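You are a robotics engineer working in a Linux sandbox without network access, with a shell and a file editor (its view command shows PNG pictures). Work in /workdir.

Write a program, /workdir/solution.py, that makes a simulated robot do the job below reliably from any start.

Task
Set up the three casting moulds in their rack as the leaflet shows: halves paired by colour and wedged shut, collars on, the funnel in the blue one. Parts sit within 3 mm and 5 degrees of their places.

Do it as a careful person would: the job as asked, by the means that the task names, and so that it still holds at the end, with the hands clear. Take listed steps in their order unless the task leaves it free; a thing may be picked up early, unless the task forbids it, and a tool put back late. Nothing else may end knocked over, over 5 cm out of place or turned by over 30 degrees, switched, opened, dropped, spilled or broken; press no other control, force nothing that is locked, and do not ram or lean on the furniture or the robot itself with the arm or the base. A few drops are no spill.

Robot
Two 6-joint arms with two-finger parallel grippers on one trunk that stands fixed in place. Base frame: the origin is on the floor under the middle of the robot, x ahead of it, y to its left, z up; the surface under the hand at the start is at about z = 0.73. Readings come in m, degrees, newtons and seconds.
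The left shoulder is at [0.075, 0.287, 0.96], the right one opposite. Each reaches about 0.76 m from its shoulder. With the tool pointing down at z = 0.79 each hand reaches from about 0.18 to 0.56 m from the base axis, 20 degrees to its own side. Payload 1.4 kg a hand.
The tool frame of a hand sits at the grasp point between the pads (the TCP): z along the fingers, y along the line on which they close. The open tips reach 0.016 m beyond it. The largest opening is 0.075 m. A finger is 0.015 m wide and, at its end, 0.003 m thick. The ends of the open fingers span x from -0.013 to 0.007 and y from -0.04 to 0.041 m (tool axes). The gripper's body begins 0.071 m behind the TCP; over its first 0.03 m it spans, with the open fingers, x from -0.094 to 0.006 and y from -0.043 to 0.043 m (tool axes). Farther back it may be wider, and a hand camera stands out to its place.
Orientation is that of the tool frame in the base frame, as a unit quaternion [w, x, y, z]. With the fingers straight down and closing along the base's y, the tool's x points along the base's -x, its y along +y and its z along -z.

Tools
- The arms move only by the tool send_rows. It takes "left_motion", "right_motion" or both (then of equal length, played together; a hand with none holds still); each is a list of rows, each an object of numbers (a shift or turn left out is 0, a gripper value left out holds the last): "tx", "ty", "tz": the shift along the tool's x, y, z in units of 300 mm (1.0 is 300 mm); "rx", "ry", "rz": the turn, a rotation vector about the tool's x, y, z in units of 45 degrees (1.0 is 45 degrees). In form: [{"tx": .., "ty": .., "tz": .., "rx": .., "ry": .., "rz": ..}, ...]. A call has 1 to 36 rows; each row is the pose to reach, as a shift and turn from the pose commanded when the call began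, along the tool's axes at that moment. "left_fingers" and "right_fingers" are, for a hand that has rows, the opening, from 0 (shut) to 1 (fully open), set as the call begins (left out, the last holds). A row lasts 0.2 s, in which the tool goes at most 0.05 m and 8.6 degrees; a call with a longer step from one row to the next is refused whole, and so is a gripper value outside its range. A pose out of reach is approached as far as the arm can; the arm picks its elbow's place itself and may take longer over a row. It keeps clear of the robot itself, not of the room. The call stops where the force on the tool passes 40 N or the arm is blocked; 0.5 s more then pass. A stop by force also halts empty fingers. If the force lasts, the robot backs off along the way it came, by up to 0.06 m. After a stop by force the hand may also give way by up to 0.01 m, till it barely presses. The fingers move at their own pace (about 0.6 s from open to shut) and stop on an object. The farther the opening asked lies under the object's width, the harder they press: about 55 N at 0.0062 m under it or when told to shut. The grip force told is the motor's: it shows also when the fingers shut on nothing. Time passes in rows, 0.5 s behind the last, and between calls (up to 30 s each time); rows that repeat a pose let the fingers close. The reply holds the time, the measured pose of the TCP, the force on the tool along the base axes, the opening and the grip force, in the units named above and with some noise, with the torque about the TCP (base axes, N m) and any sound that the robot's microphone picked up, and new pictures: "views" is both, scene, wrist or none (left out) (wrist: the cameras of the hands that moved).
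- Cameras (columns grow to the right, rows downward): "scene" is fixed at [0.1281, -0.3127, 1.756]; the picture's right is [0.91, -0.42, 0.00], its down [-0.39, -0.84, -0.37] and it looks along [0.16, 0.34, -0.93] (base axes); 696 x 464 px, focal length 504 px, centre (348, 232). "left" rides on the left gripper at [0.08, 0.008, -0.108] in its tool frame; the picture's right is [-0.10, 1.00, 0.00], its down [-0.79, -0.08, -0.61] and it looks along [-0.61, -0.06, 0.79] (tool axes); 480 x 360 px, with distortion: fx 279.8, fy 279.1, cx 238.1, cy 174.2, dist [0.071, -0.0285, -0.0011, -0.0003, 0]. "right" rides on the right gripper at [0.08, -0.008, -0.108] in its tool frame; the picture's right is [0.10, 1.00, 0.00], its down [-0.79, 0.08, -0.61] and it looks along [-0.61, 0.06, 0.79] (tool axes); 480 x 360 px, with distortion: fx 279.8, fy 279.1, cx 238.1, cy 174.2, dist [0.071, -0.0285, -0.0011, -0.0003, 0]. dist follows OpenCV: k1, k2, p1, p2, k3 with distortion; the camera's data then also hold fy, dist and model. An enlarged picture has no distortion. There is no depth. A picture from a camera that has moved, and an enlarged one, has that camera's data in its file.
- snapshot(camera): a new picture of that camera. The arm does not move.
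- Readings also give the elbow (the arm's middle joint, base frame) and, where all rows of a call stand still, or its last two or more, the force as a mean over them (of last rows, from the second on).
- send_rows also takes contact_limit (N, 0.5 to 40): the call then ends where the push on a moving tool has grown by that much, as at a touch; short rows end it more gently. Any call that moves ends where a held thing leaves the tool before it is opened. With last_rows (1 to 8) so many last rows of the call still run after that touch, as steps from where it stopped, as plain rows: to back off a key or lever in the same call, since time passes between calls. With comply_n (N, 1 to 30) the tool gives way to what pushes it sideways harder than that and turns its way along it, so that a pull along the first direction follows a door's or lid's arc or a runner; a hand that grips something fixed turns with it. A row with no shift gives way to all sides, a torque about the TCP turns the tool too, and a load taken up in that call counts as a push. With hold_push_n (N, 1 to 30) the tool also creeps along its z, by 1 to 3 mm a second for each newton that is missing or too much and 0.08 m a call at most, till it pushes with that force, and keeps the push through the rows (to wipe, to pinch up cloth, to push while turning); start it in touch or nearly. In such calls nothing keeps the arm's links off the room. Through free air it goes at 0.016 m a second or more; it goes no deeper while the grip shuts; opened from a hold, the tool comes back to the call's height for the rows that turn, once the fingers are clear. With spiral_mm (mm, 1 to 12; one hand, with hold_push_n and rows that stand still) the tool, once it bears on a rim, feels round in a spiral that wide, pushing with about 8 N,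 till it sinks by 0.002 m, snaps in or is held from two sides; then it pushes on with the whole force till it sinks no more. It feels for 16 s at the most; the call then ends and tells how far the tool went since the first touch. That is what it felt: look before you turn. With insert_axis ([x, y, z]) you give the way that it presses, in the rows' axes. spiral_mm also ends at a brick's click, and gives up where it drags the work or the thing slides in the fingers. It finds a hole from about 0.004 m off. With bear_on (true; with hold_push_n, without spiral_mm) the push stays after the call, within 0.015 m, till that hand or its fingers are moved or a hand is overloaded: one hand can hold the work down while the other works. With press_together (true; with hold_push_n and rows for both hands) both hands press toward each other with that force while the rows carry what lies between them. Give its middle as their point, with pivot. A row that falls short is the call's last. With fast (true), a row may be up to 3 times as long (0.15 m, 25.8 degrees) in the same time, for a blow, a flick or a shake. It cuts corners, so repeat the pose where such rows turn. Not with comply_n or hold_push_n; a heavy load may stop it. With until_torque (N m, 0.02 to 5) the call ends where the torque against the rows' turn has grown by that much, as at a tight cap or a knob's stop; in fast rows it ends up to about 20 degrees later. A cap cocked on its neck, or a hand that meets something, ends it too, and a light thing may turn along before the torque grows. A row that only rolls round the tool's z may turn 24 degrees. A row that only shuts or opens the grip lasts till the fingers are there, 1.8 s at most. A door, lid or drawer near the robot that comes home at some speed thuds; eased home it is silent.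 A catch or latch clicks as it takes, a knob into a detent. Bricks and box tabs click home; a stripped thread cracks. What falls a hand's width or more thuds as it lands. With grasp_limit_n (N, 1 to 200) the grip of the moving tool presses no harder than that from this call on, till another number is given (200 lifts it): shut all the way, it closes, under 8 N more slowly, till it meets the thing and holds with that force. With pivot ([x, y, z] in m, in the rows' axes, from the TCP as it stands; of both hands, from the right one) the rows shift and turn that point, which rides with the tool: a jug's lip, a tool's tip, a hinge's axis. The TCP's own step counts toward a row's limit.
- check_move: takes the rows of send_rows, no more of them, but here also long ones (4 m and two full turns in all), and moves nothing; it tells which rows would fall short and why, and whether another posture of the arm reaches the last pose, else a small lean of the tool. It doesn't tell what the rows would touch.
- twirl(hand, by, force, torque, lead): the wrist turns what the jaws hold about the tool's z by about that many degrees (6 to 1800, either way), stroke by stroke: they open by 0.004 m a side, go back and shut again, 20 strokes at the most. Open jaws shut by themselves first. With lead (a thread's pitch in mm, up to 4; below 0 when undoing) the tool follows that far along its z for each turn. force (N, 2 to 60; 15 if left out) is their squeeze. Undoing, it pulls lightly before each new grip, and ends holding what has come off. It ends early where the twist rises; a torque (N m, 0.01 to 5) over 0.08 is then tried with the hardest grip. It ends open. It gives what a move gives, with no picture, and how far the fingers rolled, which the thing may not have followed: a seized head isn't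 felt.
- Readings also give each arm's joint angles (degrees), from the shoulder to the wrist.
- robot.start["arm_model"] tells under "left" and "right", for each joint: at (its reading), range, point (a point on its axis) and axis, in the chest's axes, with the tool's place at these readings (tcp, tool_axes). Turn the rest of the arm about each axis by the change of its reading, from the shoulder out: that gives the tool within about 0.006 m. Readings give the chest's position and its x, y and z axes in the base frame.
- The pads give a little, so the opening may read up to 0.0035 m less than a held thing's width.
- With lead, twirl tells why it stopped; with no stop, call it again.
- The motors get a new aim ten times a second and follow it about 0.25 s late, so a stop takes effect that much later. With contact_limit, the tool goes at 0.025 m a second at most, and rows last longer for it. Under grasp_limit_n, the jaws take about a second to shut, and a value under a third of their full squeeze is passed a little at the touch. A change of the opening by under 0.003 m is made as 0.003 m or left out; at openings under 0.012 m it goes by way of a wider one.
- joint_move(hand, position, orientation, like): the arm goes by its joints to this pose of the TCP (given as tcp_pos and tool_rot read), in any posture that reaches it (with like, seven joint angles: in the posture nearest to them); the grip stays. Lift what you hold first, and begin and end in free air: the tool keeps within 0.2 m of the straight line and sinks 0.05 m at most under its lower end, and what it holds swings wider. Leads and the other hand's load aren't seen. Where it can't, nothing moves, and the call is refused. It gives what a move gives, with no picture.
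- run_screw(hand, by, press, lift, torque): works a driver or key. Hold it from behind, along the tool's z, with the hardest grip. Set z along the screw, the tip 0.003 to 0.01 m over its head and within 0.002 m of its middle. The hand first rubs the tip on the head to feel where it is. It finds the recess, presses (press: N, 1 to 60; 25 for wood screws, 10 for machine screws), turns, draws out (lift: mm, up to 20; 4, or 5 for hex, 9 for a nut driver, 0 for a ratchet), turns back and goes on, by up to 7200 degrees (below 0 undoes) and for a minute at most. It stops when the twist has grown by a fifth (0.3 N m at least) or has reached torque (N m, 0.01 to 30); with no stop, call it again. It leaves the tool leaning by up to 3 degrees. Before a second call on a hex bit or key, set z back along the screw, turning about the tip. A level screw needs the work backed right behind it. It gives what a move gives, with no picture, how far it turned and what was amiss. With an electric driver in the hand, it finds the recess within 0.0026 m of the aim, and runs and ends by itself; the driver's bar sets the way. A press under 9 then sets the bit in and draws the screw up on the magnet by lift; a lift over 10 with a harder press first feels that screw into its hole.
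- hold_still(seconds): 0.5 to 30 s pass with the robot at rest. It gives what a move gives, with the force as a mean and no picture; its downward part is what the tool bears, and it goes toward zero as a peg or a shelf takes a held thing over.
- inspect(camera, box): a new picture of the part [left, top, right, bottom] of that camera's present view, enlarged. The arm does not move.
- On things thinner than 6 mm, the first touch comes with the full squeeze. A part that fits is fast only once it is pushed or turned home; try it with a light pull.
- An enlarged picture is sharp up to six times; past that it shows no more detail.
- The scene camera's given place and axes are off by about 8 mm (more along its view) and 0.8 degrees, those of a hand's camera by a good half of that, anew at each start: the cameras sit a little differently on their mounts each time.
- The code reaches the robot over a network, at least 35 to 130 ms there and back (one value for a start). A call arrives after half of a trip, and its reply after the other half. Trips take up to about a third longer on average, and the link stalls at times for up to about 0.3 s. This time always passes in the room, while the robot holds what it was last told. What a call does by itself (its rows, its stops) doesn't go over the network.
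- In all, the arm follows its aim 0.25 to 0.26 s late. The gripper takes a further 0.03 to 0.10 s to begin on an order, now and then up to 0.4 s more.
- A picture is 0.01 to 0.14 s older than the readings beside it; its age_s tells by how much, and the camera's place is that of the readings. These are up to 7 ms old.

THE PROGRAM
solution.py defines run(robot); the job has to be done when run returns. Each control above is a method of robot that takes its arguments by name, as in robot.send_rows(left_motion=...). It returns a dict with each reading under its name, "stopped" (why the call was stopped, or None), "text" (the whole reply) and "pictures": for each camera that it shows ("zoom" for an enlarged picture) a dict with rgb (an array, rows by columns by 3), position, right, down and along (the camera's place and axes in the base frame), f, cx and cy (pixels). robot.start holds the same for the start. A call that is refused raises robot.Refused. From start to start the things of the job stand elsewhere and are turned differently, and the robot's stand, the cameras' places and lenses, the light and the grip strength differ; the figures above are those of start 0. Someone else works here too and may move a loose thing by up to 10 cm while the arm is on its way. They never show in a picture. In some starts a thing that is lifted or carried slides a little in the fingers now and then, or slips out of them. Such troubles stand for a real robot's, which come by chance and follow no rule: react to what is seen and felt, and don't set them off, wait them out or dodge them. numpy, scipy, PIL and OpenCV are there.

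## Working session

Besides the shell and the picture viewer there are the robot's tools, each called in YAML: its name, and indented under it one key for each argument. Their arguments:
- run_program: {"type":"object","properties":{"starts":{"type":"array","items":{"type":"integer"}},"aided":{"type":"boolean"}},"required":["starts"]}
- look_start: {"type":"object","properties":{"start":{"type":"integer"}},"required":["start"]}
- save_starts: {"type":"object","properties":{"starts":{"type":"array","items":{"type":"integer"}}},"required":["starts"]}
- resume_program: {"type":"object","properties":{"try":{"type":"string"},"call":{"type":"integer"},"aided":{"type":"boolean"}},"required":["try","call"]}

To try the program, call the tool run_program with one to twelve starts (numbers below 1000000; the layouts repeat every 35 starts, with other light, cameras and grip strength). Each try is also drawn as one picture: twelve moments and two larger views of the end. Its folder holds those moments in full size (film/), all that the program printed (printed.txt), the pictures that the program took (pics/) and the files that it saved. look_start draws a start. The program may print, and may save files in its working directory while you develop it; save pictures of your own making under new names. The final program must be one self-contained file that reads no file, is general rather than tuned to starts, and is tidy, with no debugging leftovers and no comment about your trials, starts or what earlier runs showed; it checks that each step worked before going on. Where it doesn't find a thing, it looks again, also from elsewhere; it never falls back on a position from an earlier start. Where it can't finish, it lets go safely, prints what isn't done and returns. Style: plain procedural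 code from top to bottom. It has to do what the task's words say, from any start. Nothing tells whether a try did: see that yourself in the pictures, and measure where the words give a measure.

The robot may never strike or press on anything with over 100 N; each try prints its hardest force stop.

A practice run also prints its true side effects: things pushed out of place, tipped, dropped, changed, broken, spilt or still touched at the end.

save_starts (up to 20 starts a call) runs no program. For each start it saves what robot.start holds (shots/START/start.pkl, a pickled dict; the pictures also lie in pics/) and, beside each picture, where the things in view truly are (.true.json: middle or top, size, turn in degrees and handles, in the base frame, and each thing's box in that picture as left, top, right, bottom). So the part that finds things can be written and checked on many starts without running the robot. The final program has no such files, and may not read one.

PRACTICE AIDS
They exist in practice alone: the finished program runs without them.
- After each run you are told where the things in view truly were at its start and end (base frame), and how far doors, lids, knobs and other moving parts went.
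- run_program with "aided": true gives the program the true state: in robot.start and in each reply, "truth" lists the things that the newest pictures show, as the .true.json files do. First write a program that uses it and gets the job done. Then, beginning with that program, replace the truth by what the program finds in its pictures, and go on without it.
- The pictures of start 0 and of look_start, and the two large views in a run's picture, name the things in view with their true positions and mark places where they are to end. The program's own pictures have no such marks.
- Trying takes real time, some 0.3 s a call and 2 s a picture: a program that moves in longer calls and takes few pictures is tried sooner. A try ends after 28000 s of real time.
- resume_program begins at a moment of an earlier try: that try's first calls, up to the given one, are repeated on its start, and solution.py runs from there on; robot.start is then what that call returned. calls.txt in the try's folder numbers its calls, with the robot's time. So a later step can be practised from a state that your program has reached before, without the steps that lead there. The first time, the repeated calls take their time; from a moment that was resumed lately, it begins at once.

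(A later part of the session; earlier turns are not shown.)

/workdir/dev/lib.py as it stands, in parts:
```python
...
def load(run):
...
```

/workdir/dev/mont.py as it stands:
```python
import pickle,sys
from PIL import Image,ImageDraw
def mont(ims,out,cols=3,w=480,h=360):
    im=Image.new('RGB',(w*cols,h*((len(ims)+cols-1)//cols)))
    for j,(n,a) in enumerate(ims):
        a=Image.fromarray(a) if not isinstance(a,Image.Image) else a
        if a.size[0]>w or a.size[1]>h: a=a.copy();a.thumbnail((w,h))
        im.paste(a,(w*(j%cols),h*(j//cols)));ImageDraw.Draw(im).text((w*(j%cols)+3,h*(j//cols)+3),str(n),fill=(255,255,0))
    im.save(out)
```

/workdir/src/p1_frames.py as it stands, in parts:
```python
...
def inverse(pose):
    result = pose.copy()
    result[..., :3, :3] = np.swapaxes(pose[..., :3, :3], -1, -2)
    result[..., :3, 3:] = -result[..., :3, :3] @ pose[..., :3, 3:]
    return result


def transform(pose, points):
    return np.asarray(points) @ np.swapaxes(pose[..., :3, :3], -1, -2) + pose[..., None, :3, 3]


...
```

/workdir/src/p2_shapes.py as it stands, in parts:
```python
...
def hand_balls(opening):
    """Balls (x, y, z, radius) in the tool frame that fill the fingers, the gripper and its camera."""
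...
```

```bash
cd /workdir && cat src/p6_planning.py src/p7_handling.py
```

```text
# ---------------------------------------------------------------- choosing grasps

PAD = (-0.001, 0, 0.006)
PLAY_ROOM, STANDOFF, REGRASP = 0.016, 0.1, 3.0
SQUEEZE = {"half": 35, "wedge": 30, "collar": 20, "funnel": 12}


def grasp_set(kind, families):
    """Tool poses in a part's frame.  A family is: yaw of the closing line, width, and pad places with their costs."""
    tools, widths, costs = [], [], []
    for yaw, width, pads in families:
        for *pad, cost in pads:
            for flip in (0,) if SHAPES[kind].axial else (0, 180):
                poses = shift(*pad) @ turn("z", yaw + flip) @ turn("y", np.arange(-180, 180, 12)) @ DOWN @ shift(*-np.array(PAD))
                balls = hand_balls(width + PLAY_ROOM)
                free = poses[ball_gaps(transform(poses, balls[:, :3]), balls[:, 3], SHAPES[kind].solids) > 0.005]
                tools, widths, costs = tools + list(free), widths + [width] * len(free), costs + [cost] * len(free)
    return SimpleNamespace(tools=np.array(tools), widths=np.array(widths), costs=np.array(costs))


GRASPS = {
    "half": grasp_set("half", [(0, 0.058, [(0, 0, 0.066, 0), (0, 0, 0.045, 0.3)]),
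                               (90, 0.028, [(0, y, z, 2) for y in (-0.021, 0.021) for z in (0.07, 0.045)])]),
    "wedge": grasp_set("wedge", [(0, 0.04, [(-0.011, 0, 0.067, 0), (-0.009, 0, 0.06, 0.1), (-0.004, 0, 0.052, 0.5), (-0.011, 0, 0.052, 0.5)]),
                                 (90, 0.015, [(-0.0075, y, 0.052, 2) for y in (-0.01, 0.01)])]),
    "collar": grasp_set("collar", [(0, 0.039, [(0, 0, 0.0205, 0)])]),
    "funnel": grasp_set("funnel", [(0, 0.056, [(0, 0, 0.053, 0)])]),
}


def same_poses(kind, pose):
    """All poses that come to the same for a part."""
    return pose @ turn("z", np.arange(0, 360, 15) if SHAPES[kind].axial else [0])


def access_costs(hand, kind, poses, solids, least_gap):
    """The cost of each grasp of a part at each pose, with the way in and the lift; infinite if there is no room."""
    grasps = GRASPS[kind]
    tools = poses[:, None] @ grasps.tools
    costs = np.full(tools.shape[:2], np.inf)
    for width in np.unique(grasps.widths):
        chosen = np.nonzero((grasps.widths == width) & (tools[..., 2, 2] < -0.1))
        cost = 0.5 * (np.degrees(np.arccos(np.clip(-tools[chosen][:, 2, 2], -1, 1))) / 45) ** 2
        room, gap = np.full(len(cost), 90.0), np.ones(len(cost))
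        for lift, back in ((0, 0), (0, STANDOFF), (0.1, 0), (0, 0.04), (0.04, 0)):
            q = joints_for(hand, shift(z=lift) @ tools[chosen] @ shift(z=-back))
            room = np.minimum(room, np.minimum(joint_room(as_read(hand, q)), np.nan_to_num(q[:, 2] - 20) / 2))
            fine = room > 2
            gap[fine] = np.minimum(gap[fine], arm_gaps(hand, q[fine], width + PLAY_ROOM, solids)) if fine.any() else 0
            fine &= gap > least_gap
            chosen, cost, room, gap = (chosen[0][fine], chosen[1][fine]), cost[fine], room[fine], gap[fine]
        costs[chosen] = cost + ramp(room, 14, 2) + 2 * ramp(gap, 0.012, 0.0) ** 2
    return costs


def best_access(kind, places, solids, least_gap):
    """For each place (a set of poses with extra costs) and each grasp of either hand: the least cost and its pose."""
    poses = np.concatenate([place.poses for place in places])
    costs = np.hstack([access_costs(hand, kind, poses, solids, least_gap) for hand in SIDE])
    costs += np.concatenate([place.costs * np.ones(len(place.poses)) for place in places])[:, None]
    blocks = np.split(costs, np.cumsum([len(place.poses) for place in places])[:-1])
    return np.array([block.min(0) for block in blocks]), np.array([block.argmin(0) for block in blocks])


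def waysides(part):
    """Free places where a part can be put down, to be taken again in another way or by the other hand."""
    form, others = SHAPES[part.kind], solids_of([other for other in S.parts if other is not part])
    fixed = solids_of([S.bench])[:-1]
    spots = np.array([(x, y, 0.02) for x in np.arange(-0.16, 0.09, 0.01) for y in np.arange(-0.37, 0.38, 0.01)])
    room = ball_gaps(transform(S.bench.pose, spots)[:, None], 0.0, others + fixed, 0.07) - 0.01 * abs(spots[:, 1])
    poses, size = [], length(form.corners - form.middle).max()
    rests = form.rests[:1] if part.kind in ("half", "funnel") else form.rests[1:3] if part.kind == "wedge" else form.rests[:2]
    for _ in range(10):
        spot = spots[room.argmax()]
        for rest in rests:
            yaws = [0] if form.axial and rest[2, 2] > 0.99 else np.arange(0, 360, 30)
            poses += list(S.bench.pose @ shift(*spot[:2]) @ turn("z", yaws) @ rest)
        room[length(spots - spot) < 0.09] = -1
    if part.kind == "wedge":
        poses += [S.bench.pose @ shift(HOLDER_X, y) @ turn("z", yaw) @ shift(0.0053) for y in (-0.075, 0, 0.075) for yaw in (0, 180)]
        fixed = fixed[:3] + fixed[5:]
    gaps = ball_gaps(transform(np.array(poses), outer_points(part.kind)), 0.0, others + fixed)
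    return [SimpleNamespace(poses=same_poses(part.kind, pose), costs=ramp(gap, 0.025, 0.01) + 0.5 * (pose[2, 2] < 0.99))
            for pose, gap in zip(poses, gaps) if gap > 0.01]


def plan_move(part, goal, least_gap=0.002):
    """The first pick and place on the cheapest way to a goal: hand, grasp, where to put the part and the whole cost."""
    grasps, solids = GRASPS[part.kind], obstacles(part)
    source = SimpleNamespace(poses=same_poses(part.kind, part.pose), costs=0.0)
    (first, last), (taken, put) = best_access(part.kind, [source, goal], solids, least_gap)
    own = np.tile(grasps.costs, 2)
    first = first + own + [S.failures.get((id(part), i), 0) for i in range(len(own))]
    to_go, via = last, np.full(len(last), -1)
    if np.isfinite(first).any() and (first + last).min() > first.min() + last.min() + REGRASP:
        places = waysides(part)
        between, chosen = best_access(part.kind, places, solids, max(least_gap, 0.003))
        for _ in range(3):
            onward = between + REGRASP + (between + own + to_go).min(1)[:, None]
            via, to_go = np.where(onward.min(0) < last, onward.argmin(0), -1), np.minimum(onward.min(0), last)
    i = (first + to_go).argmin()
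    hand, grasp = list(SIDE)[i // len(grasps.tools)], i % len(grasps.tools)
    end = goal.poses[put[i]] if via[i] < 0 else places[via[i]].poses[chosen[via[i], i]]
    return SimpleNamespace(part=part, cost=(first + to_go)[i], hand=hand, number=i, grasp=grasps.tools[grasp], width=grasps.widths[grasp],
                           start=on_bench(source.poses[taken[i]]), end=on_bench(end), final=via[i] < 0)


# ---------------------------------------------------------------- the steps of the leaflet

def leaflet_steps():
    rows = [("back half", "half", BACK_X - 0.014, FLOOR_Z, 180), ("front half", "half", FRONT_X + 0.014, FLOOR_Z, 0),
            ("wedge", "wedge", FRONT_X, FLOOR_Z + 0.003, 0), ("collar", "collar", JOINT_X, MOULD_Z - 0.008, 0),
            ("funnel", "funnel", JOINT_X, MOULD_Z - 0.002, 0)]
    return [SimpleNamespace(name=name, kind=kind, colour=colour, pose=shift(x, y, z) @ turn("z", yaw), part=None)
            for name, kind, x, z, yaw in rows for colour, y in SLOTS.items() if kind != "funnel" or colour == BLUE]


def step_of(name, colour):
    return next(step for step in S.steps if step.name == name and step.colour == colour)


def goal_of(step):
    """Where the hand may let go.  A wedge is dropped the last bit, as the fingers do not pass the mould."""
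    if step.kind == "wedge":
        heights = np.arange(0.004, 0.034, 0.003)
        return SimpleNamespace(poses=S.bench.pose @ shift(-0.001, 0, heights) @ step.pose, costs=60 * heights)
    return SimpleNamespace(poses=same_poses(step.kind, S.bench.pose @ step.pose), costs=0.0)


def candidates(step):
    """The loose parts that may serve for a step.  A half whose stripe is hidden has the colour that is short."""
    loose = [part for part in S.parts if part.kind == step.kind and not part.step and is_sure(part)]
    if step.kind != "half":
        return loose
    named = [part for part in S.parts if part.kind == "half" and is_sure(part) and colour_of(part) == step.colour]
    unnamed = [part for part in loose if colour_of(part) is None]
    return [part for part in loose if colour_of(part) == step.colour] + (unnamed if len(named) < 2 and len(unnamed) == 1 else [])


def choose_move(step):
    """The best move towards a step.  Of two halves, the one that suits the front better is kept for it."""
    parts = candidates(step)
    for least_gap in (0.002, 0.0):
        moves = [plan_move(part, goal_of(step), least_gap) for part in parts]
        costs = np.array([move.cost for move in moves])
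        if step.name == "back half" and len(parts) == 2:
            costs += [min(plan_move(part, goal_of(step_of("front half", step.colour))).cost, 20) for part in parts[::-1]]
        if np.isfinite(costs).any():
            return moves[costs.argmin()]
    raise Trouble(f"no way to take a {step.kind}" if parts else f"no {step.kind} found")


# ---------------------------------------------------------------- picking and placing

def is_seen(part, view):
    return part.seen_in == view.number and any(part is other for other in S.parts)


def same_turn(part, pose, like):
    """A round part may be taken as turned any way about its axis: the way nearest to like."""
    if not SHAPES[part.kind].axial:
        return pose
    return pose @ turn("z", heading(inverse(pose) @ like))


def posture_for(hand, tool):
    q = joints_for(hand, tool)
    if joint_room(as_read(hand, q)) < 0.5:
        raise Trouble(f"the {hand} arm does not reach there")
    return q


def settle_at(hand, tool, back):
    """Brings the tool to a pose close by.  The joints stick, so it first draws back and then takes a run at it."""
    goal, now = posture_for(hand, tool), joints_now(hand)
    away = posture_for(hand, back @ tool) - goal
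    away = np.where(abs(away) > 0.8, away, np.where(abs(away) > 0.25, np.sign(away), np.sign(now - goal)) * 0.8)
    away[abs(now - goal) + abs(posture_for(hand, back @ tool) - goal) < 0.08] = 0
    send(hand, [aim_for(hand, goal + away, now)] * 2 + [aim_for(hand, goal, goal + away)] * 2, 0.008)
    _note("settle", hand, tool)  # dbg


def pick(move):
    """Closes in on a part, looking again on the way, and lifts it.  False if it is no longer where it was."""
    part, hand = move.part, move.hand
    planned = S.bench.pose @ move.start
    travel(hand, posture_for(hand, planned @ move.grasp @ shift(z=-STANDOFF)), move.width + PLAY_ROOM)
    for back in (0.035, 0.0):
        view = look(hand)
        if not any(part is other for other in S.parts) or part.misses:
            return False
        pose = same_turn(part, part.fit.pose if is_seen(part, view) else part.pose, planned)
        change = change_between(planned, pose, SHAPES[part.kind].middle)
        tool = pose @ move.grasp
        gap = arm_gaps(hand, posture_for(hand, tool), move.width + PLAY_ROOM, obstacles(part))
        _pick(move, back, is_seen(part, view), change, gap)  # dbg
        if length(change[3:]) > 0.015 or length(change[:3]) > 0.2 or gap < -0.003:
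            return False
        glide(hand, tool @ shift(z=-back), 0.012)
    set_fingers(hand, 0, grasp_limit_n=SQUEEZE[part.kind])
    send(hand, [S.aim[hand]] * 3)
    _gripped(move)  # dbg
    if abs(S.opening[hand] + 0.001 - move.width) > 0.005:
        raise Trouble(f"the fingers did not close on the {part.kind} as planned")
    part.hand, part.width, part.grip, S.held = hand, S.opening[hand], inverse(move.grasp), part
    release_step(part)
    glide(hand, shift(z=0.1) @ tool_now(hand))
    check_hold(hand)
    return True


def release_step(part):
    if part.step:
        part.step.part, part.step = None, None


def check_hold(hand):
    """Looks at the held part; it is a Trouble if it has slipped out."""
    if S.opening[hand] < S.held.width - 0.006:
        raise Trouble(f"the {S.held.kind} slipped from the fingers")
    return look(hand)


def seat_in_view(view, step, end):
    """Where the held part has to go, as it appears in a view: parts follow the ones that they sit on."""
    bench = S.bench.pose if view.bench is None else view.bench
    seat = bench @ end

    def appears(name):
        part = step_of(name, step.colour).part
        return part.fit.pose if is_seen(part, view) and part.fit.weakest > 0.3 else bench @ on_bench(part.pose)

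    if step is None or step.name == "back half":
        return seat
    if step.name == "front half":
        side = (inverse(bench) @ appears("back half"))[1, 3] - end[1, 3]
        return bench @ shift(0, np.clip(0.5 * side, -0.0006, 0.0006)) @ end
    if step.name == "wedge":
        face = place_of(inverse(bench) @ appears("front half"), (-0.014, 0, 0.07))[0]
        return bench @ shift(max(face - 0.0025, (face - 0.0285) / 2) - end[0, 3]) @ end
    hole = place_of(appears("collar"), (0, 0, 0.026)) if step.name == "funnel" else \
        np.mean([place_of(appears(name), (0.014, 0, 0.085)) for name in ("back half", "front half")], 0)
    return shift(*(hole - seat[:3, 3])[:2]) @ seat


def error_to(part, pose):
    """How far the held part is from a pose: its turn in degrees, and the shift of its origin along the bench's axes."""
    change = change_between(part.pose, same_turn(part, pose, part.pose), (0, 0, 0))
    return np.degrees(length(change[:3])), change[3:] @ S.bench.pose[:3, :3]


def tool_for(part, pose, like):
    return same_turn(part, pose, like) @ inverse(part.grip)


def along_bench(x, z):
    return shift(*S.bench.pose[:3, 0] * x + (0, 0, z))


# For each kind of seat: the level of its mouth, the play allowed there in x and y, and the offset in x on the way in.
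SEATS = {"back half": (RIB_Z, 0.0018, 0.0007, -0.003), "front half": (RIB_Z, 0.0012, 0.0007, -0.005),
         "wedge": (0.062, 0.0012, 0.001, 0.0), "collar": (MOULD_Z, 0.0007, 0.0007, 0.0), "funnel": (0.123, 0.001, 0.001, 0.0),
         "holder": (0.024, 0.0015, 0.003, 0.0), "board": (0.004, 0.004, 0.004, 0.0)}


def find_seat(move, step):
    return seat_in_view(check_hold(move.hand), step, move.end)


def line_up(move, step, seat, hover, play):
    """Brings the held part to a point over its seat, correcting until the picture shows it there."""
    part, hand = move.part, move.hand
    for attempt in range(6):
        settle_at(hand, tool_for(part, hover @ seat, S.bench.pose @ move.end), shift(z=0.006))
        seat = find_seat(move, step)
        angle, error = error_to(part, hover @ seat)
        _lined(step, angle, *error)  # dbg
        if (abs(error[:2]) < np.array(play) * (1 + 0.2 * attempt)).all() and angle < 2.5:
            break
    return seat


def lower_into_seat(move, step):
    """Lines the held part up over its seat and lowers it; where it catches, lifts it and tries again."""
    part, hand, like = move.part, move.hand, S.bench.pose @ move.end
    mouth, *play, offset = SEATS[step.name if step else "holder" if part.kind == "wedge" and move.end[2, 2] > 0.99 else "board"]
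    bottom = transform(move.end, SHAPES[part.kind].corners)[:, 2].min()
    height, top = mouth + 0.006 - bottom, max(mouth + 0.04, MOULD_Z + 0.015) - bottom
    travel(hand, posture_for(hand, tool_for(part, along_bench(1.7 * offset, top) @ like, like)))
    seat = find_seat(move, step)
    if part.kind == "wedge" and step:
        drop = [z for z in np.arange(-0.009, 0.02, 0.002) if room_at(move, shift(z=z) @ seat) > 0.002]
        move.end, height = shift(z=min(drop, default=0)) @ move.end, height - min(drop, default=0)
        seat = shift(z=min(drop, default=0)) @ seat
    if room_at(move, seat) < -0.002:
        raise Trouble(f"the {part.kind} sits badly in the fingers")
    for level in [level for level in (top - 0.01, height + 0.012) if height < level < top]:
        glide(hand, tool_for(part, along_bench(1.7 * offset, level) @ seat, like), 0.012)
    for attempt in range(5):
        seat = line_up(move, step, seat, along_bench(offset, height), play)
        stop_short = 0.002 if offset else -0.001
        glide(hand, shift(z=error_to(part, seat)[1][2] + stop_short) @ tool_now(hand), 0.005)
        seat = find_seat(move, step)
        angle, error = error_to(part, seat)
        _lowered(step, angle, *error)  # dbg
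        if -error[2] < max(0.004, min(0.006, height - 0.01) + stop_short):
            return seat
        glide(hand, shift(z=0.008) @ tool_now(hand), 0.008)
    raise Trouble(f"the {part.kind} does not go into its seat")


def room_at(move, pose):
    """The room round the opened hand when the held part is at a pose."""
    q = posture_for(move.hand, tool_for(move.part, pose, S.bench.pose @ move.end))
    return arm_gaps(move.hand, q, move.width + PLAY_ROOM, obstacles(move.part))


def let_go(hand):
    """Opens the fingers a little and draws the hand back along them."""
    relax(hand)
    if S.held:
        S.held.spread, S.held = np.linalg.inv(belief([3] * 3, [0.003] * 3)), None
    set_fingers(hand, S.opening[hand] + PLAY_ROOM - 0.002, grasp_limit_n=200)
    glide(hand, tool_now(hand) @ shift(z=-0.04), 0.008)
    glide(hand, tool_now(hand) @ shift(z=0.04 - STANDOFF))


def place(move, step):
    part, hand = move.part, move.hand
    seat = lower_into_seat(move, step)
    if step and part.kind == "half":
        for sink, push in ((0.001, 2), (-0.001, 4)):
            x, _, z = error_to(part, seat)[1]
            glide(hand, along_bench(x, z + sink) @ tool_now(hand), 0.003, push * S.bench.pose[:3, 0])
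            _pushed(hand, step, move)  # dbg
    let_go(hand)
    part.pose = same_turn(part, S.bench.pose @ (step.pose if step and part.kind == "wedge" else move.end), part.pose)
    if step:
        step.part, part.step = part, step
        part.spread = np.linalg.inv(belief([3] * 3, [0.003, 0.003, 0.01 if part.kind == "wedge" else 0.003]))
    look(hand)


def press_wedge(step):
    """Pushes a wedge home with the closed fingertips."""
    wedge = step.part
    leans = turn("z", np.arange(0, 360, 15))[:, None] @ turn("y", np.arange(-30, 31, 10)) @ DOWN @ shift(-0.004, 0, -0.0153)
    leans = leans.reshape(-1, 4, 4)
    tools, options = shift(*place_of(wedge.pose, (-0.0105, 0, 0.07))) @ leans, []
    for hand in SIDE:
        q = joints_for(hand, shift(z=np.array([-0.008, 0.03, 0.08]))[:, None, None] @ tools[None])[:, 0]
        room = joint_room(as_read(hand, q)).min(0)
        gaps = arm_gaps(hand, np.nan_to_num(q), 0.0, obstacles(wedge)).min(0)
        costs = ramp(room, 14, 2) + 3 * ramp(gaps, 0.006, 0) - 4 * tools[:, 2, 2] ** 2 + 0.002 * joint_distance(q[2], joints_now(hand))
        options += [(costs[i], hand, leans[i]) for i in np.flatnonzero((room > 2) & (gaps > 0.001))]
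    if not options:
        raise Trouble("no way to press the wedge")
    _, hand, lean = min(options, key=lambda option: option[0])
    travel(hand, posture_for(hand, shift(*place_of(wedge.pose, (-0.0105, 0, 0.15))) @ lean), OPEN)
    view = look(hand)
    spot = place_of(wedge.fit.pose if is_seen(wedge, view) else wedge.pose, (-0.0105, 0, 0.07))
    set_fingers(hand, 0)
    glide(hand, shift(*spot + (0, 0, 0.02)) @ lean)
    settle_at(hand, shift(*spot + (0, 0, 0.012)) @ lean, shift(z=0.006))
    for push in (4, 8, 14, 20):
        spot[2] = min(spot[2], place_of(tool_now(hand), (0.004, 0, 0.0153))[2])
        glide(hand, shift(*spot - (0, 0, 0.001)) @ lean, 0.004, (0, 0, -push))
        _pressed(hand, spot, push)  # dbg
    relax(hand)
    glide(hand, shift(*spot + (0, 0, 0.02)) @ lean, 0.008)
    glide(hand, shift(*spot + (0, 0, 0.08)) @ lean)
    set_fingers(hand, OPEN)
    look(hand)


# ---------------------------------------------------------------- the job

def start_state(robot):
    S.__dict__.update(robot=robot, random=np.random.RandomState(0), table=0.73, read={}, play={}, opening={},
                      offset={hand: np.zeros(6) for hand in SIDE}, mount={hand: camera_mount(hand) for hand in SIDE},
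                      mount_support=dict.fromkeys(SIDE, 0.0), aim_known=dict.fromkeys(SIDE, False), finger_mask={}, last_view={},
                      views=0, sightings=[], bench=None, leaflet=None, held=None, parts=[], failures={}, steps=leaflet_steps())
    take_readings(robot.start)
    S.aim = dict(S.read)


def do_step(step):
    for _ in range(8):
        survey([step.kind])
        move = choose_move(step)
        _move(step, move)  # dbg
        if not pick(move):
            continue
        place(move, step if move.final else None)
        if move.final:
            if step.kind == "wedge":
                press_wedge(step)
            _done(step)  # dbg
            return


def run(robot):
    start_state(robot)
    get_bearings()
    survey(COUNTS)
    _surveyed()  # dbg
    for step in S.steps:
        do_step(step)
    for hand in SIDE:
        travel(hand, PARKED)
```

```bash
cd /workdir && cat dev/hooks.py dev/main.py dev/lib.py; ls runs; ls runs/014_start2 | head -20; ls shots/0
```

```text
# ---- development hooks
import pickle as _pickle, time as _time
np.set_printoptions(precision=4,suppress=True,linewidth=200)
class _Log:
    def __init__(s,robot):
        s.r=robot;s.start=robot.start;s.Refused=robot.Refused;s.log=[];s.truth=robot.start.get('truth');s.note(None,{},robot.start)
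    def note(s,name,k,r):
        m={x:v for x,v in r.items() if x not in ('pictures','text')}
        m['pictures']={c:{x:v for x,v in p.items() if x!='rgb'} for c,p in (r.get('pictures') or {}).items()}
        if r.get('truth'): s.truth=r['truth']
        s.log.append((name,{x:v for x,v in k.items() if 'motion' not in x},m,dict(getattr(S,'aim',{}))))
    def __getattr__(s,name):
        def f(**k):
            r=getattr(s.r,name)(**k);s.note(name,k,r)
            if r.get('stopped') or 'out of reach' in r.get('text',''): print('  !!',len(s.log)-1,r.get('stopped'),[l for l in r['text'].split('\n') if 'reach' in l or 'stop' in l])
            return r
        return f
    def save(s): _pickle.dump(s.log,open('log.pkl','wb'))
def _true_things(truth,z0=.742):
    out=[]
    for t in truth:
        n=t['name'];c=np.array(t['centre'],float)
        kind='half' if 'half' in n else 'wedge' if 'wedge' in n else 'collar' if 'collar' in n else 'funnel' if 'funnel' in n else 'bench' if 'rack' in n else 'leaflet' if 'leaflet' in n else None
        if kind is None: continue
        T=shift(*c)@turn('z',t['yaw']+90)
        T={'half':T@turn('z',180)@shift(-.0015,0,-.0425),'wedge':T@shift(.009,0,-.035),'collar':T@shift(z=-.013),'funnel':T@shift(z=-.03),'bench':T@shift(z=-.035),'leaflet':T@shift(-.095,0,-.133)}[kind]
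        col={'b':BLUE,'g':GREEN,'y':YELLOW}[n[0]] if kind=='half' else None
        out.append(SimpleNamespace(kind=kind,pose=T,colour=col,centre=c,tilt=t['tilt'],yaw=t['yaw']))
    return out

def _p(*a): print('[%d v%d]'%(len(S.robot.log)-1,S.views),*a) if hasattr(S,'robot') else None
def _f(v,k=1e3): return '('+' '.join('%.1f'%(x*k) for x in v)+')'
_RES=[]
def _note(kind,hand,tool):
    e=change_between(tool,tool_now(hand),(0,0,0));_RES.append((kind,e,joints_now(hand)-joints_for(hand,tool)))
def _tracked(view,part,fit,seen): pass
def _held(view,fit): S.heldfit=fit
def _pick(move,back,seen,change,gap): _p('  pick',back,'seen %.2f'%move.part.fit.score if seen else 'UNSEEN',_f(change[3:]),'%.1fdeg'%np.degrees(length(change[:3])),'gap %.1f'%(gap*1e3))
def _gripped(move): _p('  grip %.1f of %.1f, %.0fN'%(S.opening[move.hand]*1e3,move.width*1e3,S.reply[move.hand+'_grasp_force']),'res',_f(_RES[-1][1][3:]))
def _lined(step,angle,x,y,z): _p('  lined %.1fdeg'%angle,_f((x,y,z)),'res',_f(_RES[-1][1][3:]),'held %.2f n%d'%(S.heldfit.score,S.heldfit.count),'bench' if S.last_view[S.held.hand].bench is not None else 'NOBENCH')
def _lowered(step,angle,x,y,z): _p('  lowered %.1fdeg'%angle,_f((x,y,z)),'res',_f(_RES[-1][1][3:]),'F',S.reply[S.held.hand+'_ft_force'],'held %.2f'%S.heldfit.score)
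def _pushed(hand,step,move): _p('  pushed res',_f(_RES[-1][1][3:]),'F',S.reply[hand+'_ft_force'])
def _pressed(hand,spot,depth): _p('  pressed',depth,'res',_f(_RES[-1][1][3:]),'F',S.reply[hand+'_ft_force'])
def _move(step,m): _p(step.name,COLOUR_NAMES[step.colour],m.hand,'final' if m.final else 'VIA '+_f(m.end[:3,3]),'cost %.1f'%m.cost,'from',_f(m.start[:3,3]),'w%.0f'%(m.width*1e3),'tilt %.0f>%.0f'%tuple(np.degrees(np.arccos(np.clip(-(p@m.grasp)[2,2],-1,1))) for p in (m.start,m.end)))
def _done(step):
    p=step.part;e=change_between(step.pose,same_turn(p,on_bench(p.pose),step.pose),SHAPES[p.kind].middle);_p('  DONE',_f(e[3:]),_f(e[:3],57.3),'score %.2f'%p.fit.score,'seen' if p.seen_in==S.views else 'UNSEEN')
def _surveyed(): _p('surveyed',len(S.parts),'parts',[k for k in COUNTS if not is_complete(k)],'leaflet',S.leaflet and S.leaflet.sure,'mount',S.mount_support)

import copy as _copy
_STATES=[];_look=look
def look(hand,picture=None):
    if hasattr(S,'robot'): _STATES.append((hand,len(S.robot.log),_pickle.dumps({k:v for k,v in vars(S).items() if k not in('robot','last_view','finger_mask','reply')})))
    return _look(hand,picture)
def _truth_near(p):
    th=_true_things(S.robot.truth or [])
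    if th and not hasattr(S,'B'):
        B=[t for l in S.robot.log for t in _true_things(l[2].get('truth') or []) if t.kind=='bench']
        if B: S.B=B[0].pose
    c=place_of(on_bench(p.pose),SHAPES[p.kind].middle);th=[t for t in th if t.kind==p.kind]
    if not th: return None
    t=min(th,key=lambda t:length(place_of(inverse(S.B),t.centre)-c));return inverse(S.B)@t.pose,t.tilt
def _done(step):
    p=step.part;e=change_between(step.pose,same_turn(p,on_bench(p.pose),step.pose),SHAPES[p.kind].middle);t=_truth_near(p)
    _p('  DONE',_f(e[3:]),_f(e[:3],57.3),'score %.2f'%p.fit.score,'seen' if p.seen_in==S.views else 'UNSEEN',*(('TRUE',_f(change_between(step.pose,t[0],SHAPES[p.kind].middle)[3:]),t[1]) if t else ()))

_run=run
def run(robot):
    import traceback
    R=_Log(robot)
    try: _run(R)
    except Exception: print(traceback.format_exc()[-700:])
    finally:
        R.save();_pickle.dump(_STATES,open('states.pkl','wb'));_pickle.dump(_RES,open('res.pkl','wb'));print('cpu %.0f'%_time.process_time())
import pickle,json,sys,time,glob,os
from PIL import Image,ImageDraw
for _f in sorted(glob.glob('/workdir/src/p*.py')): exec(compile(open(_f).read(),_f,'exec'))
exec(open('/workdir/dev/mont.py').read())
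np.set_printoptions(precision=4,suppress=True,linewidth=200)
def start(s): return pickle.load(open(f'/workdir/shots/{s}/start.pkl','rb'))
def truth_of(s):
    t={}
    for c in ('scene','left','right'):
        for x in json.load(open(f'/workdir/shots/{s%35}/pics/000_{c}.true.json'))['things']: t[(x['name'],tuple(x['centre']))]=x
    return list(t.values())
def pic_pose(p):
    T=shift(*p['position']);T[:3,:3]=Rotation.from_matrix(np.c_[p['right'],p['down'],p['along']]).as_matrix();return T
def overlay(view,items,sc=2,crop=None):
    im=cv2.resize((255*(np.clip(view.smooth,0,255)/255)**.75).astype(np.uint8),None,fx=sc,fy=sc,interpolation=cv2.INTER_CUBIC)
    for k,(form,pose) in enumerate(items):
        for u in edges_in_view(view,form,pose,view.blockers).pixels:
            cv2.circle(im,(int((u[0]+.5)*sc*8-4),int((u[1]+.5)*sc*8-4)),8,[(255,0,255),(0,255,255),(255,0,0)][k%3],-1,cv2.LINE_AA,3)
    if crop: im=im[crop[1]*sc:crop[3]*sc,crop[0]*sc:crop[2]*sc]
    return im
exec(open('/workdir/dev/hooks.py').read())
DATA=['011_start0','011_start10','011_start18','012_start8','012_start16','012_start24','012_start26','012_start60','012_start68']
def load(run):
    log=pickle.load(open(f'/workdir/runs/{run}/log.pkl','rb'));out=[];S.read={};S.play={};S.opening={};S.held=None;prev=None;dirs={h:np.zeros(6) for h in SIDE}
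    files={c:sorted(glob.glob(f'/workdir/runs/{run}/pics/*_{c}.png'),key=lambda f:int(os.path.basename(f).split('_')[0])) for c in ('left','right','scene','zoom')}
    for i,(name,k,m,tag) in enumerate(log):
        if 'left_tcp_pos' in m:
            take_readings(m)
            if prev:
                for h in SIDE: dirs[h]=np.where(abs(S.read[h]-prev[h])>.3,np.sign(S.read[h]-prev[h]),dirs[h])
            prev=dict(S.read)
        for c,p in m['pictures'].items():
            if not files[c]: continue
            f=files[c].pop(0)
            h=c if c in SIDE else k.get('camera') if c=='zoom' else None
            out.append(SimpleNamespace(i=i,cam=c,hand=h,file=f,p=p,q=S.read.get(h),opening=S.opening.get(h),dirs=dirs.get(h),truth=m.get('truth'),tag=tag))
    return out
def picture(o): return dict(o.p,rgb=np.array(Image.open(o.file).convert('RGB')))
def run_truth(run,obs):
    tt={}
    for o in obs:
        for t in o.truth or []: tt[t['name'],tuple(np.round(t['centre'],2))]=t
    return _true_things(tt.values())
def reset():
    S.__dict__.clear();S.read={};S.play={};S.opening={};S.offset={h:np.zeros(6) for h in SIDE};S.mount={h:camera_mount(h) for h in SIDE};S.mount_support={h:0 for h in SIDE};S.sightings=[];S.bench=S.leaflet=S.held=None;S.parts=[];S.table=.73;S.random=np.random.RandomState(0);S.last_view={};S.views=0;S.failures={};S.steps=leaflet_steps()
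def at(o): S.read[o.hand]=o.q;S.opening[o.hand]=o.opening;S.play[o.hand]=-PLAY*o.dirs
002_start1
004_start8
005_start0
006_start0
007_start0
008_start10
008_start17
008_start18
008_start25
008_start4
008_start6
009_start10
009_start18
009_start4
009_start6
010_start0
010_start2
011_start0
011_start10
011_start18
012_start16
012_start24
012_start26
012_start60
012_start68
012_start8
013_start0
014_start0
014_start2
calls.txt
film
film.png
log.pkl
pics
printed.txt
res.pkl
solution.py
states.pkl
pics
start.pkl
```

View /workdir/start0/pics/000_scene.png

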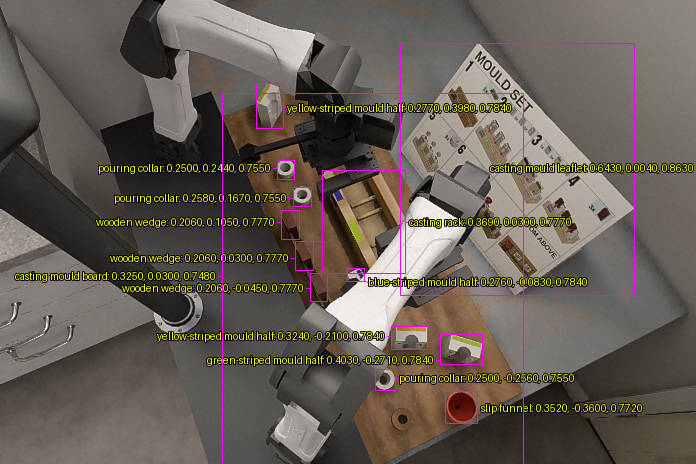

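```bash
cd /workdir && cat runs/014_start2/printed.txt | cut -c1-170 | head -130
```

```text
[76 v32] surveyed 12 parts ['funnel'] leaflet True mount {'left': np.float64(0.9188821206028125), 'right': np.float64(0.9047140233301313)}
[76 v32] back half blue left final cost 0.1 from (-48.0 387.4 1.2) w58 tilt 12>12
[79 v33]   pick 0.035 seen 0.83 (-0.4 0.4 0.0) 0.5deg gap 27.8
[81 v34]   pick 0.0 seen 0.80 (0.0 0.2 0.3) 0.5deg gap 28.2
[84 v34]   grip 57.8 of 58.0, 34N res (-1.0 -0.2 -0.3)
[92 v37]   lined 0.7deg (1.4 -1.2 -0.6) res (-1.5 0.2 0.3) held 0.80 n115 bench
[94 v38]   lined 0.1deg (0.9 0.3 0.6) res (-1.1 -0.2 -1.0) held 0.81 n115 bench
[96 v39]   lowered 0.2deg (4.8 -0.4 -1.9) res (-0.9 0.4 0.6) F [0.7, 0.0, 1.2] held 0.74
[97 v39]   pushed res (0.2 1.1 0.8) F [-2.9, 1.2, -1.2]
[98 v39]   pushed res (0.2 0.1 2.4) F [0.1, -0.4, 1.1]
[103 v40]   DONE (0.1 1.4 0.8) (0.5 -0.2 0.3) score 0.79 seen TRUE (0.0 1.0 -0.5) 0
[103 v40] back half green left final cost 0.1 from (34.8 329.6 -0.6) w58 tilt 11>12
[105 v41]   pick 0.035 seen 0.88 (-0.7 -1.9 0.2) 0.4deg gap 16.7
[107 v42]   pick 0.0 seen 0.82 (-0.6 -1.4 1.0) 0.5deg gap 17.5
[110 v42]   grip 57.8 of 58.0, 34N res (-0.4 -1.4 0.1)
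[118 v45]   lined 0.1deg (-0.4 -1.9 0.9) res (-1.2 0.3 -0.6) held 0.79 n117 bench
[120 v46]   lined 0.4deg (0.8 1.7 -0.5) res (-0.8 -0.8 -0.3) held 0.81 n117 bench
[122 v47]   lined 0.3deg (0.0 1.0 -1.0) res (-0.2 -0.9 1.0) held 0.80 n117 bench
[124 v48]   lowered 0.3deg (3.4 0.7 -2.8) res (-0.2 0.3 1.5) F [0.1, 0.7, -0.4] held 0.79
[125 v48]   pushed res (0.5 0.4 0.5) F [-4.6, 2.9, -1.7]
[126 v48]   pushed res (0.5 -0.0 2.5) F [-0.4, -0.1, -0.6]
[131 v49]   DONE (-0.5 0.7 0.8) (0.7 -0.2 1.0) score 0.80 seen TRUE (-1.0 0.0 -0.5) 0
[131 v49] back half yellow left final cost 0.3 from (-15.2 241.8 0.7) w58 tilt 23>24
[133 v50]   pick 0.035 seen 0.83 (-0.2 0.5 -0.6) 0.1deg gap 30.0
[135 v51]   pick 0.0 seen 0.90 (0.1 0.8 -0.3) 0.4deg gap 30.0
[138 v51]   grip 57.8 of 58.0, 34N res (-0.4 -0.4 -0.3)
[146 v54]   lined 0.3deg (2.3 -0.2 -1.0) res (-1.3 0.3 0.5) held 0.78 n116 NOBENCH
[148 v55]   lined 0.1deg (0.6 0.3 0.9) res (-0.5 -0.3 -0.9) held 0.78 n115 NOBENCH
[150 v56]   lowered 0.2deg (3.6 0.1 -3.6) res (-0.1 0.1 1.6) F [-0.1, 0.1, 0.1] held 0.76
[151 v56]   pushed res (0.2 0.5 1.3) F [-0.6, -1.0, -1.0]
[152 v56]   pushed res (-0.4 0.1 2.8) F [-5.5, 5.0, -1.1]
[157 v57]   DONE (0.1 0.9 1.4) (0.0 -0.1 0.3) score 0.87 seen TRUE (-1.0 1.0 -0.5) 0
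[157 v57] front half blue right final cost 1.0 from (106.4 -284.2 -0.5) w58 tilt 36>36
[160 v58]   pick 0.035 seen 0.78 (-3.3 0.2 -1.2) 0.5deg gap 21.8
[162 v59]   pick 0.0 seen 0.82 (-4.1 1.2 -1.3) 0.6deg gap 21.9
[165 v59]   grip 57.8 of 58.0, 33N res (-2.3 -0.6 -1.5)
[173 v62]   lined 0.6deg (0.8 2.3 -0.2) res (-0.7 -1.5 0.9) held 0.78 n119 bench
[175 v63]   lined 0.5deg (3.0 1.8 1.3) res (-1.8 -1.4 -1.4) held 0.78 n117 bench
[177 v64]   lined 0.5deg (1.9 -1.8 -2.5) res (-1.8 0.6 1.7) held 0.76 n120 bench
[179 v65]   lined 0.2deg (0.8 0.2 0.1) res (-1.2 0.5 0.2) held 0.76 n121 bench
[181 v66]   lowered 0.4deg (6.8 1.0 -2.7) res (-0.8 -0.7 1.2) F [-0.6, 1.2, -0.2] held 0.87
[182 v66]   pushed res (-0.3 -0.5 1.1) F [-3.6, -4.8, -2.8]
[183 v66]   pushed res (-0.2 -0.0 2.7) F [-1.7, 5.0, 3.2]
[188 v67]   DONE (-1.8 0.0 1.2) (-0.1 2.6 0.8) score 0.85 seen TRUE (-1.0 -0.0 -0.5) 0
[188 v67] front half green right final cost 0.4 from (7.9 -195.1 0.4) w58 tilt 12>12
[190 v68]   pick 0.035 seen 0.87 (0.7 1.0 -1.0) 0.8deg gap 8.6
[192 v69]   pick 0.0 seen 0.89 (-0.3 0.5 -0.4) 1.2deg gap 9.8
[195 v69]   grip 57.8 of 58.0, 35N res (0.1 -0.4 -0.3)
[203 v72]   lined 0.9deg (0.0 1.4 1.2) res (0.1 -0.9 -0.4) held 0.78 n135 bench
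[205 v73]   lined 0.2deg (-0.1 -0.8 -1.9) res (0.0 0.3 1.3) held 0.73 n137 bench
[207 v74]   lowered 0.3deg (5.7 -0.0 -3.4) res (-0.1 -0.5 2.2) F [0.1, 0.1, -0.2] held 0.74
[208 v74]   pushed res (-1.7 -0.5 0.3) F [-5.2, -5.3, -1.5]
[209 v74]   pushed res (-1.1 -0.1 2.9) F [-0.8, 2.5, -0.2]
[214 v75]   DONE (-2.5 0.4 0.5) (-0.4 1.7 -0.0) score 0.76 seen TRUE (-3.0 1.0 -0.5) 0
[214 v75] front half yellow right final cost 0.3 from (-42.1 -384.3 0.4) w58 tilt 12>12
[216 v76]   pick 0.035 seen 0.87 (-2.3 0.1 -0.0) 0.4deg gap 30.0
[218 v77]   pick 0.0 seen 0.85 (-1.8 0.1 0.2) 0.5deg gap 30.0
[221 v77]   grip 57.8 of 58.0, 35N res (-0.8 0.1 -0.9)
[229 v80]   lined 0.4deg (-0.2 1.7 1.6) res (-0.4 -0.5 -0.9) held 0.82 n126 bench
[231 v81]   lined 0.4deg (-0.4 0.7 -1.1) res (0.4 -0.7 0.5) held 0.77 n126 bench
[233 v82]   lowered 0.4deg (5.8 0.8 -3.8) res (-1.2 0.0 2.3) F [0.9, 0.6, 1.0] held 0.83
[234 v82]   pushed res (-5.0 -0.4 1.8) F [-5.2, -1.8, 0.1]
[235 v82]   pushed res (-4.8 -0.1 4.6) F [-7.5, -2.5, 0.2]
[240 v83]   DONE (-5.5 0.2 0.4) (-0.8 1.2 0.5) score 0.79 seen TRUE (-7.0 1.0 -0.5) 0
[240 v83] wedge blue left final cost 2.2 from (-154.5 -74.5 1.2) w40 tilt 0>0
[243 v84]   pick 0.035 seen 0.72 (0.9 -1.0 0.9) 0.2deg gap 17.0
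[245 v85]   pick 0.0 seen 0.78 (1.8 -1.3 1.6) 0.5deg gap 17.4
[248 v85]   grip 39.2 of 40.0, 27N res (-1.7 -0.9 -0.1)
[256 v88]   lined 0.7deg (3.7 -0.9 1.0) res (-1.1 0.1 -1.0) held 0.85 n73 bench
[258 v89]   lined 0.2deg (0.9 0.3 -0.2) res (-1.2 -0.2 -1.0) held 0.94 n73 bench
[260 v90]   lowered 0.6deg (1.2 -0.0 0.0) res (-0.3 0.2 0.9) F [-0.5, -0.2, 2.3] held 0.76
[271 v92]   pressed 4 res (-0.9 1.3 3.0) F [-0.4, -1.1, 6.0]
[272 v92]   pressed 8 res (-1.0 1.6 2.5) F [-0.4, -1.7, 8.3]
[273 v92]   pressed 14 res (-0.8 2.2 1.5) F [-0.5, -2.9, 12.4]
[274 v92]   pressed 20 res (-1.2 2.5 0.5) F [-0.3, -4.0, 13.8]
[279 v93]   DONE (-1.0 -0.1 -1.1) (0.3 0.3 -0.1) score 0.96 seen TRUE (-0.5 0.0 -2.0) 0
[279 v93] wedge green left final cost 2.8 from (-154.8 76.0 1.3) w40 tilt 1>0
[281 v94]   pick 0.035 seen 0.78 (1.1 -0.8 0.7) 0.4deg gap 17.2
[283 v95]   pick 0.0 seen 0.85 (1.7 -1.1 0.4) 0.5deg gap 16.5
[286 v95]   grip 39.3 of 40.0, 26N res (-0.0 0.4 -1.0)
[294 v98]   lined 1.6deg (-0.8 -0.5 -1.3) res (0.5 -0.0 -0.7) held 0.60 n72 bench
[296 v99]   lowered 1.7deg (0.2 2.6 -0.1) res (1.6 -1.3 2.6) F [1.7, -2.8, 2.5] held 0.57
[307 v101]   pressed 4 res (-1.2 1.6 -1.5) F [-1.8, 1.3, 3.8]
[308 v101]   pressed 8 res (-1.1 2.3 -0.0) F [-2.6, 2.3, 6.4]
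[309 v101]   pressed 14 res (-1.0 2.7 0.3) F [-1.0, -1.4, 9.9]
[310 v101]   pressed 20 res (-1.1 3.7 -0.0) F [-2.3, -4.4, 15.4]
[315 v102]   DONE (-1.0 -3.4 3.7) (2.3 -0.3 -0.1) score 0.69 seen TRUE (-0.5 -2.0 1.0) 2
[315 v102] wedge yellow right final cost 2.8 from (-154.3 -0.9 1.6) w40 tilt 1>0
[318 v103]   pick 0.035 seen 0.67 (1.0 1.3 0.5) 0.1deg gap 17.2
[320 v104]   pick 0.0 seen 0.89 (1.2 1.3 1.1) 0.2deg gap 17.7
[323 v104]   grip 39.3 of 40.0, 28N res (-0.7 0.1 0.1)
[331 v107]   lined 1.2deg (0.3 -0.6 -0.9) res (-0.6 0.7 -0.2) held 0.81 n74 bench
[333 v108]   lowered 0.4deg (1.0 -0.8 -12.2) res (0.3 0.6 13.2) F [2.4, 2.9, 10.4] held 0.85
[336 v109]   lined 1.3deg (-0.4 0.1 0.4) res (-0.5 -0.1 -1.0) held 0.78 n73 bench
[338 v110]   lowered 0.4deg (0.8 -0.0 -12.4) res (0.2 0.2 13.9) F [2.8, 2.2, 10.5] held 0.85
[341 v111]   lined 1.7deg (-0.5 -0.1 -1.2) res (-0.8 -0.1 0.2) held 0.79 n72 bench
[343 v112]   lowered 0.3deg (0.5 -0.2 -12.5) res (-0.1 0.1 14.3) F [3.5, 3.3, 10.9] held 0.85
[346 v113]   lined 1.2deg (-0.5 0.5 -0.8) res (-0.9 -0.3 -0.2) held 0.82 n68 bench
[348 v114]   lowered 0.6deg (0.2 0.8 -12.6) res (-0.0 -0.0 14.3) F [2.4, 1.5, 10.2] held 0.85
[351 v115]   lined 1.4deg (-0.6 -0.5 -1.6) res (-0.6 -0.0 0.8) held 0.79 n66 bench
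[353 v116]   lowered 0.5deg (0.9 -0.3 -12.6) res (-0.0 -0.0 14.1) F [1.4, 1.9, 10.6] held 0.84
Traceback (most recent call last):
  File "solution.py", line 1726, in run
    try: _run(R)
         ~~~~^^^
  File "solution.py", line 1652, in run
    do_step(step)
    ~~~~~~~^^^^^^
  File "solution.py", line 1638, in do_step
    place(move, step if move.final else None)
    ~~~~~^^^^^^^^^^^^^^^^^^^^^^^^^^^^^^^^^^^^
  File "solution.py", line 1574, in place
    seat = lower_into_seat(move, step)
  File "solution.py", line 1553, in lower_into_seat
    raise Trouble(f"the {part.kind} does not go into its seat")
<run_path>.Trouble: the wedge does not go into its seat

cpu 97
```

```bash
cd /workdir && cat dev/mont.py; cat > tmp/k1.py <<'EOF'
import sys;sys.path.insert(0,'/workdir/dev')
exec(open('/workdir/dev/lib.py').read())
run='014_start2'
st=pickle.load(open(f'runs/{run}/states.pkl','rb'))
log=pickle.load(open(f'runs/{run}/log.pkl','rb'))
for h,i,s in st:
    if i in (181,182,207,208,233,234,180,206,232):
        d=pickle.loads(s);p=d['held']
        if p is None: continue
        b=hand_balls(.058);c=transform(inverse(p.grip),b[:,:3])
        m=(c[:,2]-b[:,3]<.085)
        print(i,h,'finger max x below top',(c[m,0]+b[m,3]).max(), inverse(p.grip)[:3,:].round(3).tolist())
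for i in (157,229,233,240,360):
    for l in log[:i+1][::-1]:
        if l[2].get('truth'):
            print(i,[(t['name'],t['centre'],t['tilt']) for t in l[2]['truth'] if 'yellow' in t['name']]);break
EOF
python tmp/k1.py; ls runs/014_start2/pics | sed -n '150,175p' | tr '\n' ' '
```

```text
import pickle,sys
from PIL import Image,ImageDraw
def mont(ims,out,cols=3,w=480,h=360):
    im=Image.new('RGB',(w*cols,h*((len(ims)+cols-1)//cols)))
    for j,(n,a) in enumerate(ims):
        a=Image.fromarray(a) if not isinstance(a,Image.Image) else a
        if a.size[0]>w or a.size[1]>h: a=a.copy();a.thumbnail((w,h))
        im.paste(a,(w*(j%cols),h*(j//cols)));ImageDraw.Draw(im).text((w*(j%cols)+3,h*(j//cols)+3),str(n),fill=(255,255,0))
    im.save(out)
181 right finger max x below top 0.012318771594868501 [[-0.814, -0.017, 0.58, -0.003], [-0.014, 1.0, 0.011, 0.0], [-0.58, 0.001, -0.814, 0.068]]
207 right finger max x below top 0.01856134381134708 [[-0.977, -0.006, 0.212, -0.002], [-0.004, 1.0, 0.014, -0.0], [-0.212, 0.013, -0.977, 0.069]]
233 right finger max x below top 0.02088158216824894 [[-0.979, -0.008, 0.206, -0.003], [-0.008, 1.0, -0.0, -0.0], [-0.206, -0.002, -0.979, 0.068]]
157 [('yellow-striped mould half', [0.387, -0.069, 0.804], 0), ('yellow-striped mould half', [0.327, -0.353, 0.784], 0)]
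229 [('yellow-striped mould half', [0.387, -0.069, 0.804], 0), ('yellow-striped mould half', [0.358, -0.071, 0.819], 0)]
233 [('yellow-striped mould half', [0.388, -0.069, 0.805], 1), ('yellow-striped mould half', [0.357, -0.07, 0.807], 1)]
240 [('yellow-striped mould half', [0.383, -0.069, 0.804], 0), ('yellow-striped mould half', [0.356, -0.069, 0.804], 0)]
360 [('yellow-striped mould half', [0.384, -0.069, 0.804], 0), ('yellow-striped mould half', [0.357, -0.069, 0.804], 0)]
240_right.png 248_right.json 248_right.png 250_right.json 250_right.png 252_right.json 252_right.png 258_right.json 258_right.png 260_right.json 260_right.png 264_right.json 264_right.png 266_right.json 266_right.png 268_right.json 268_right.png 276_right.json 276_right.png 279_left.json 279_left.png 281_left.json 281_left.png 287_left.json 287_left.png 289_left.json 
```

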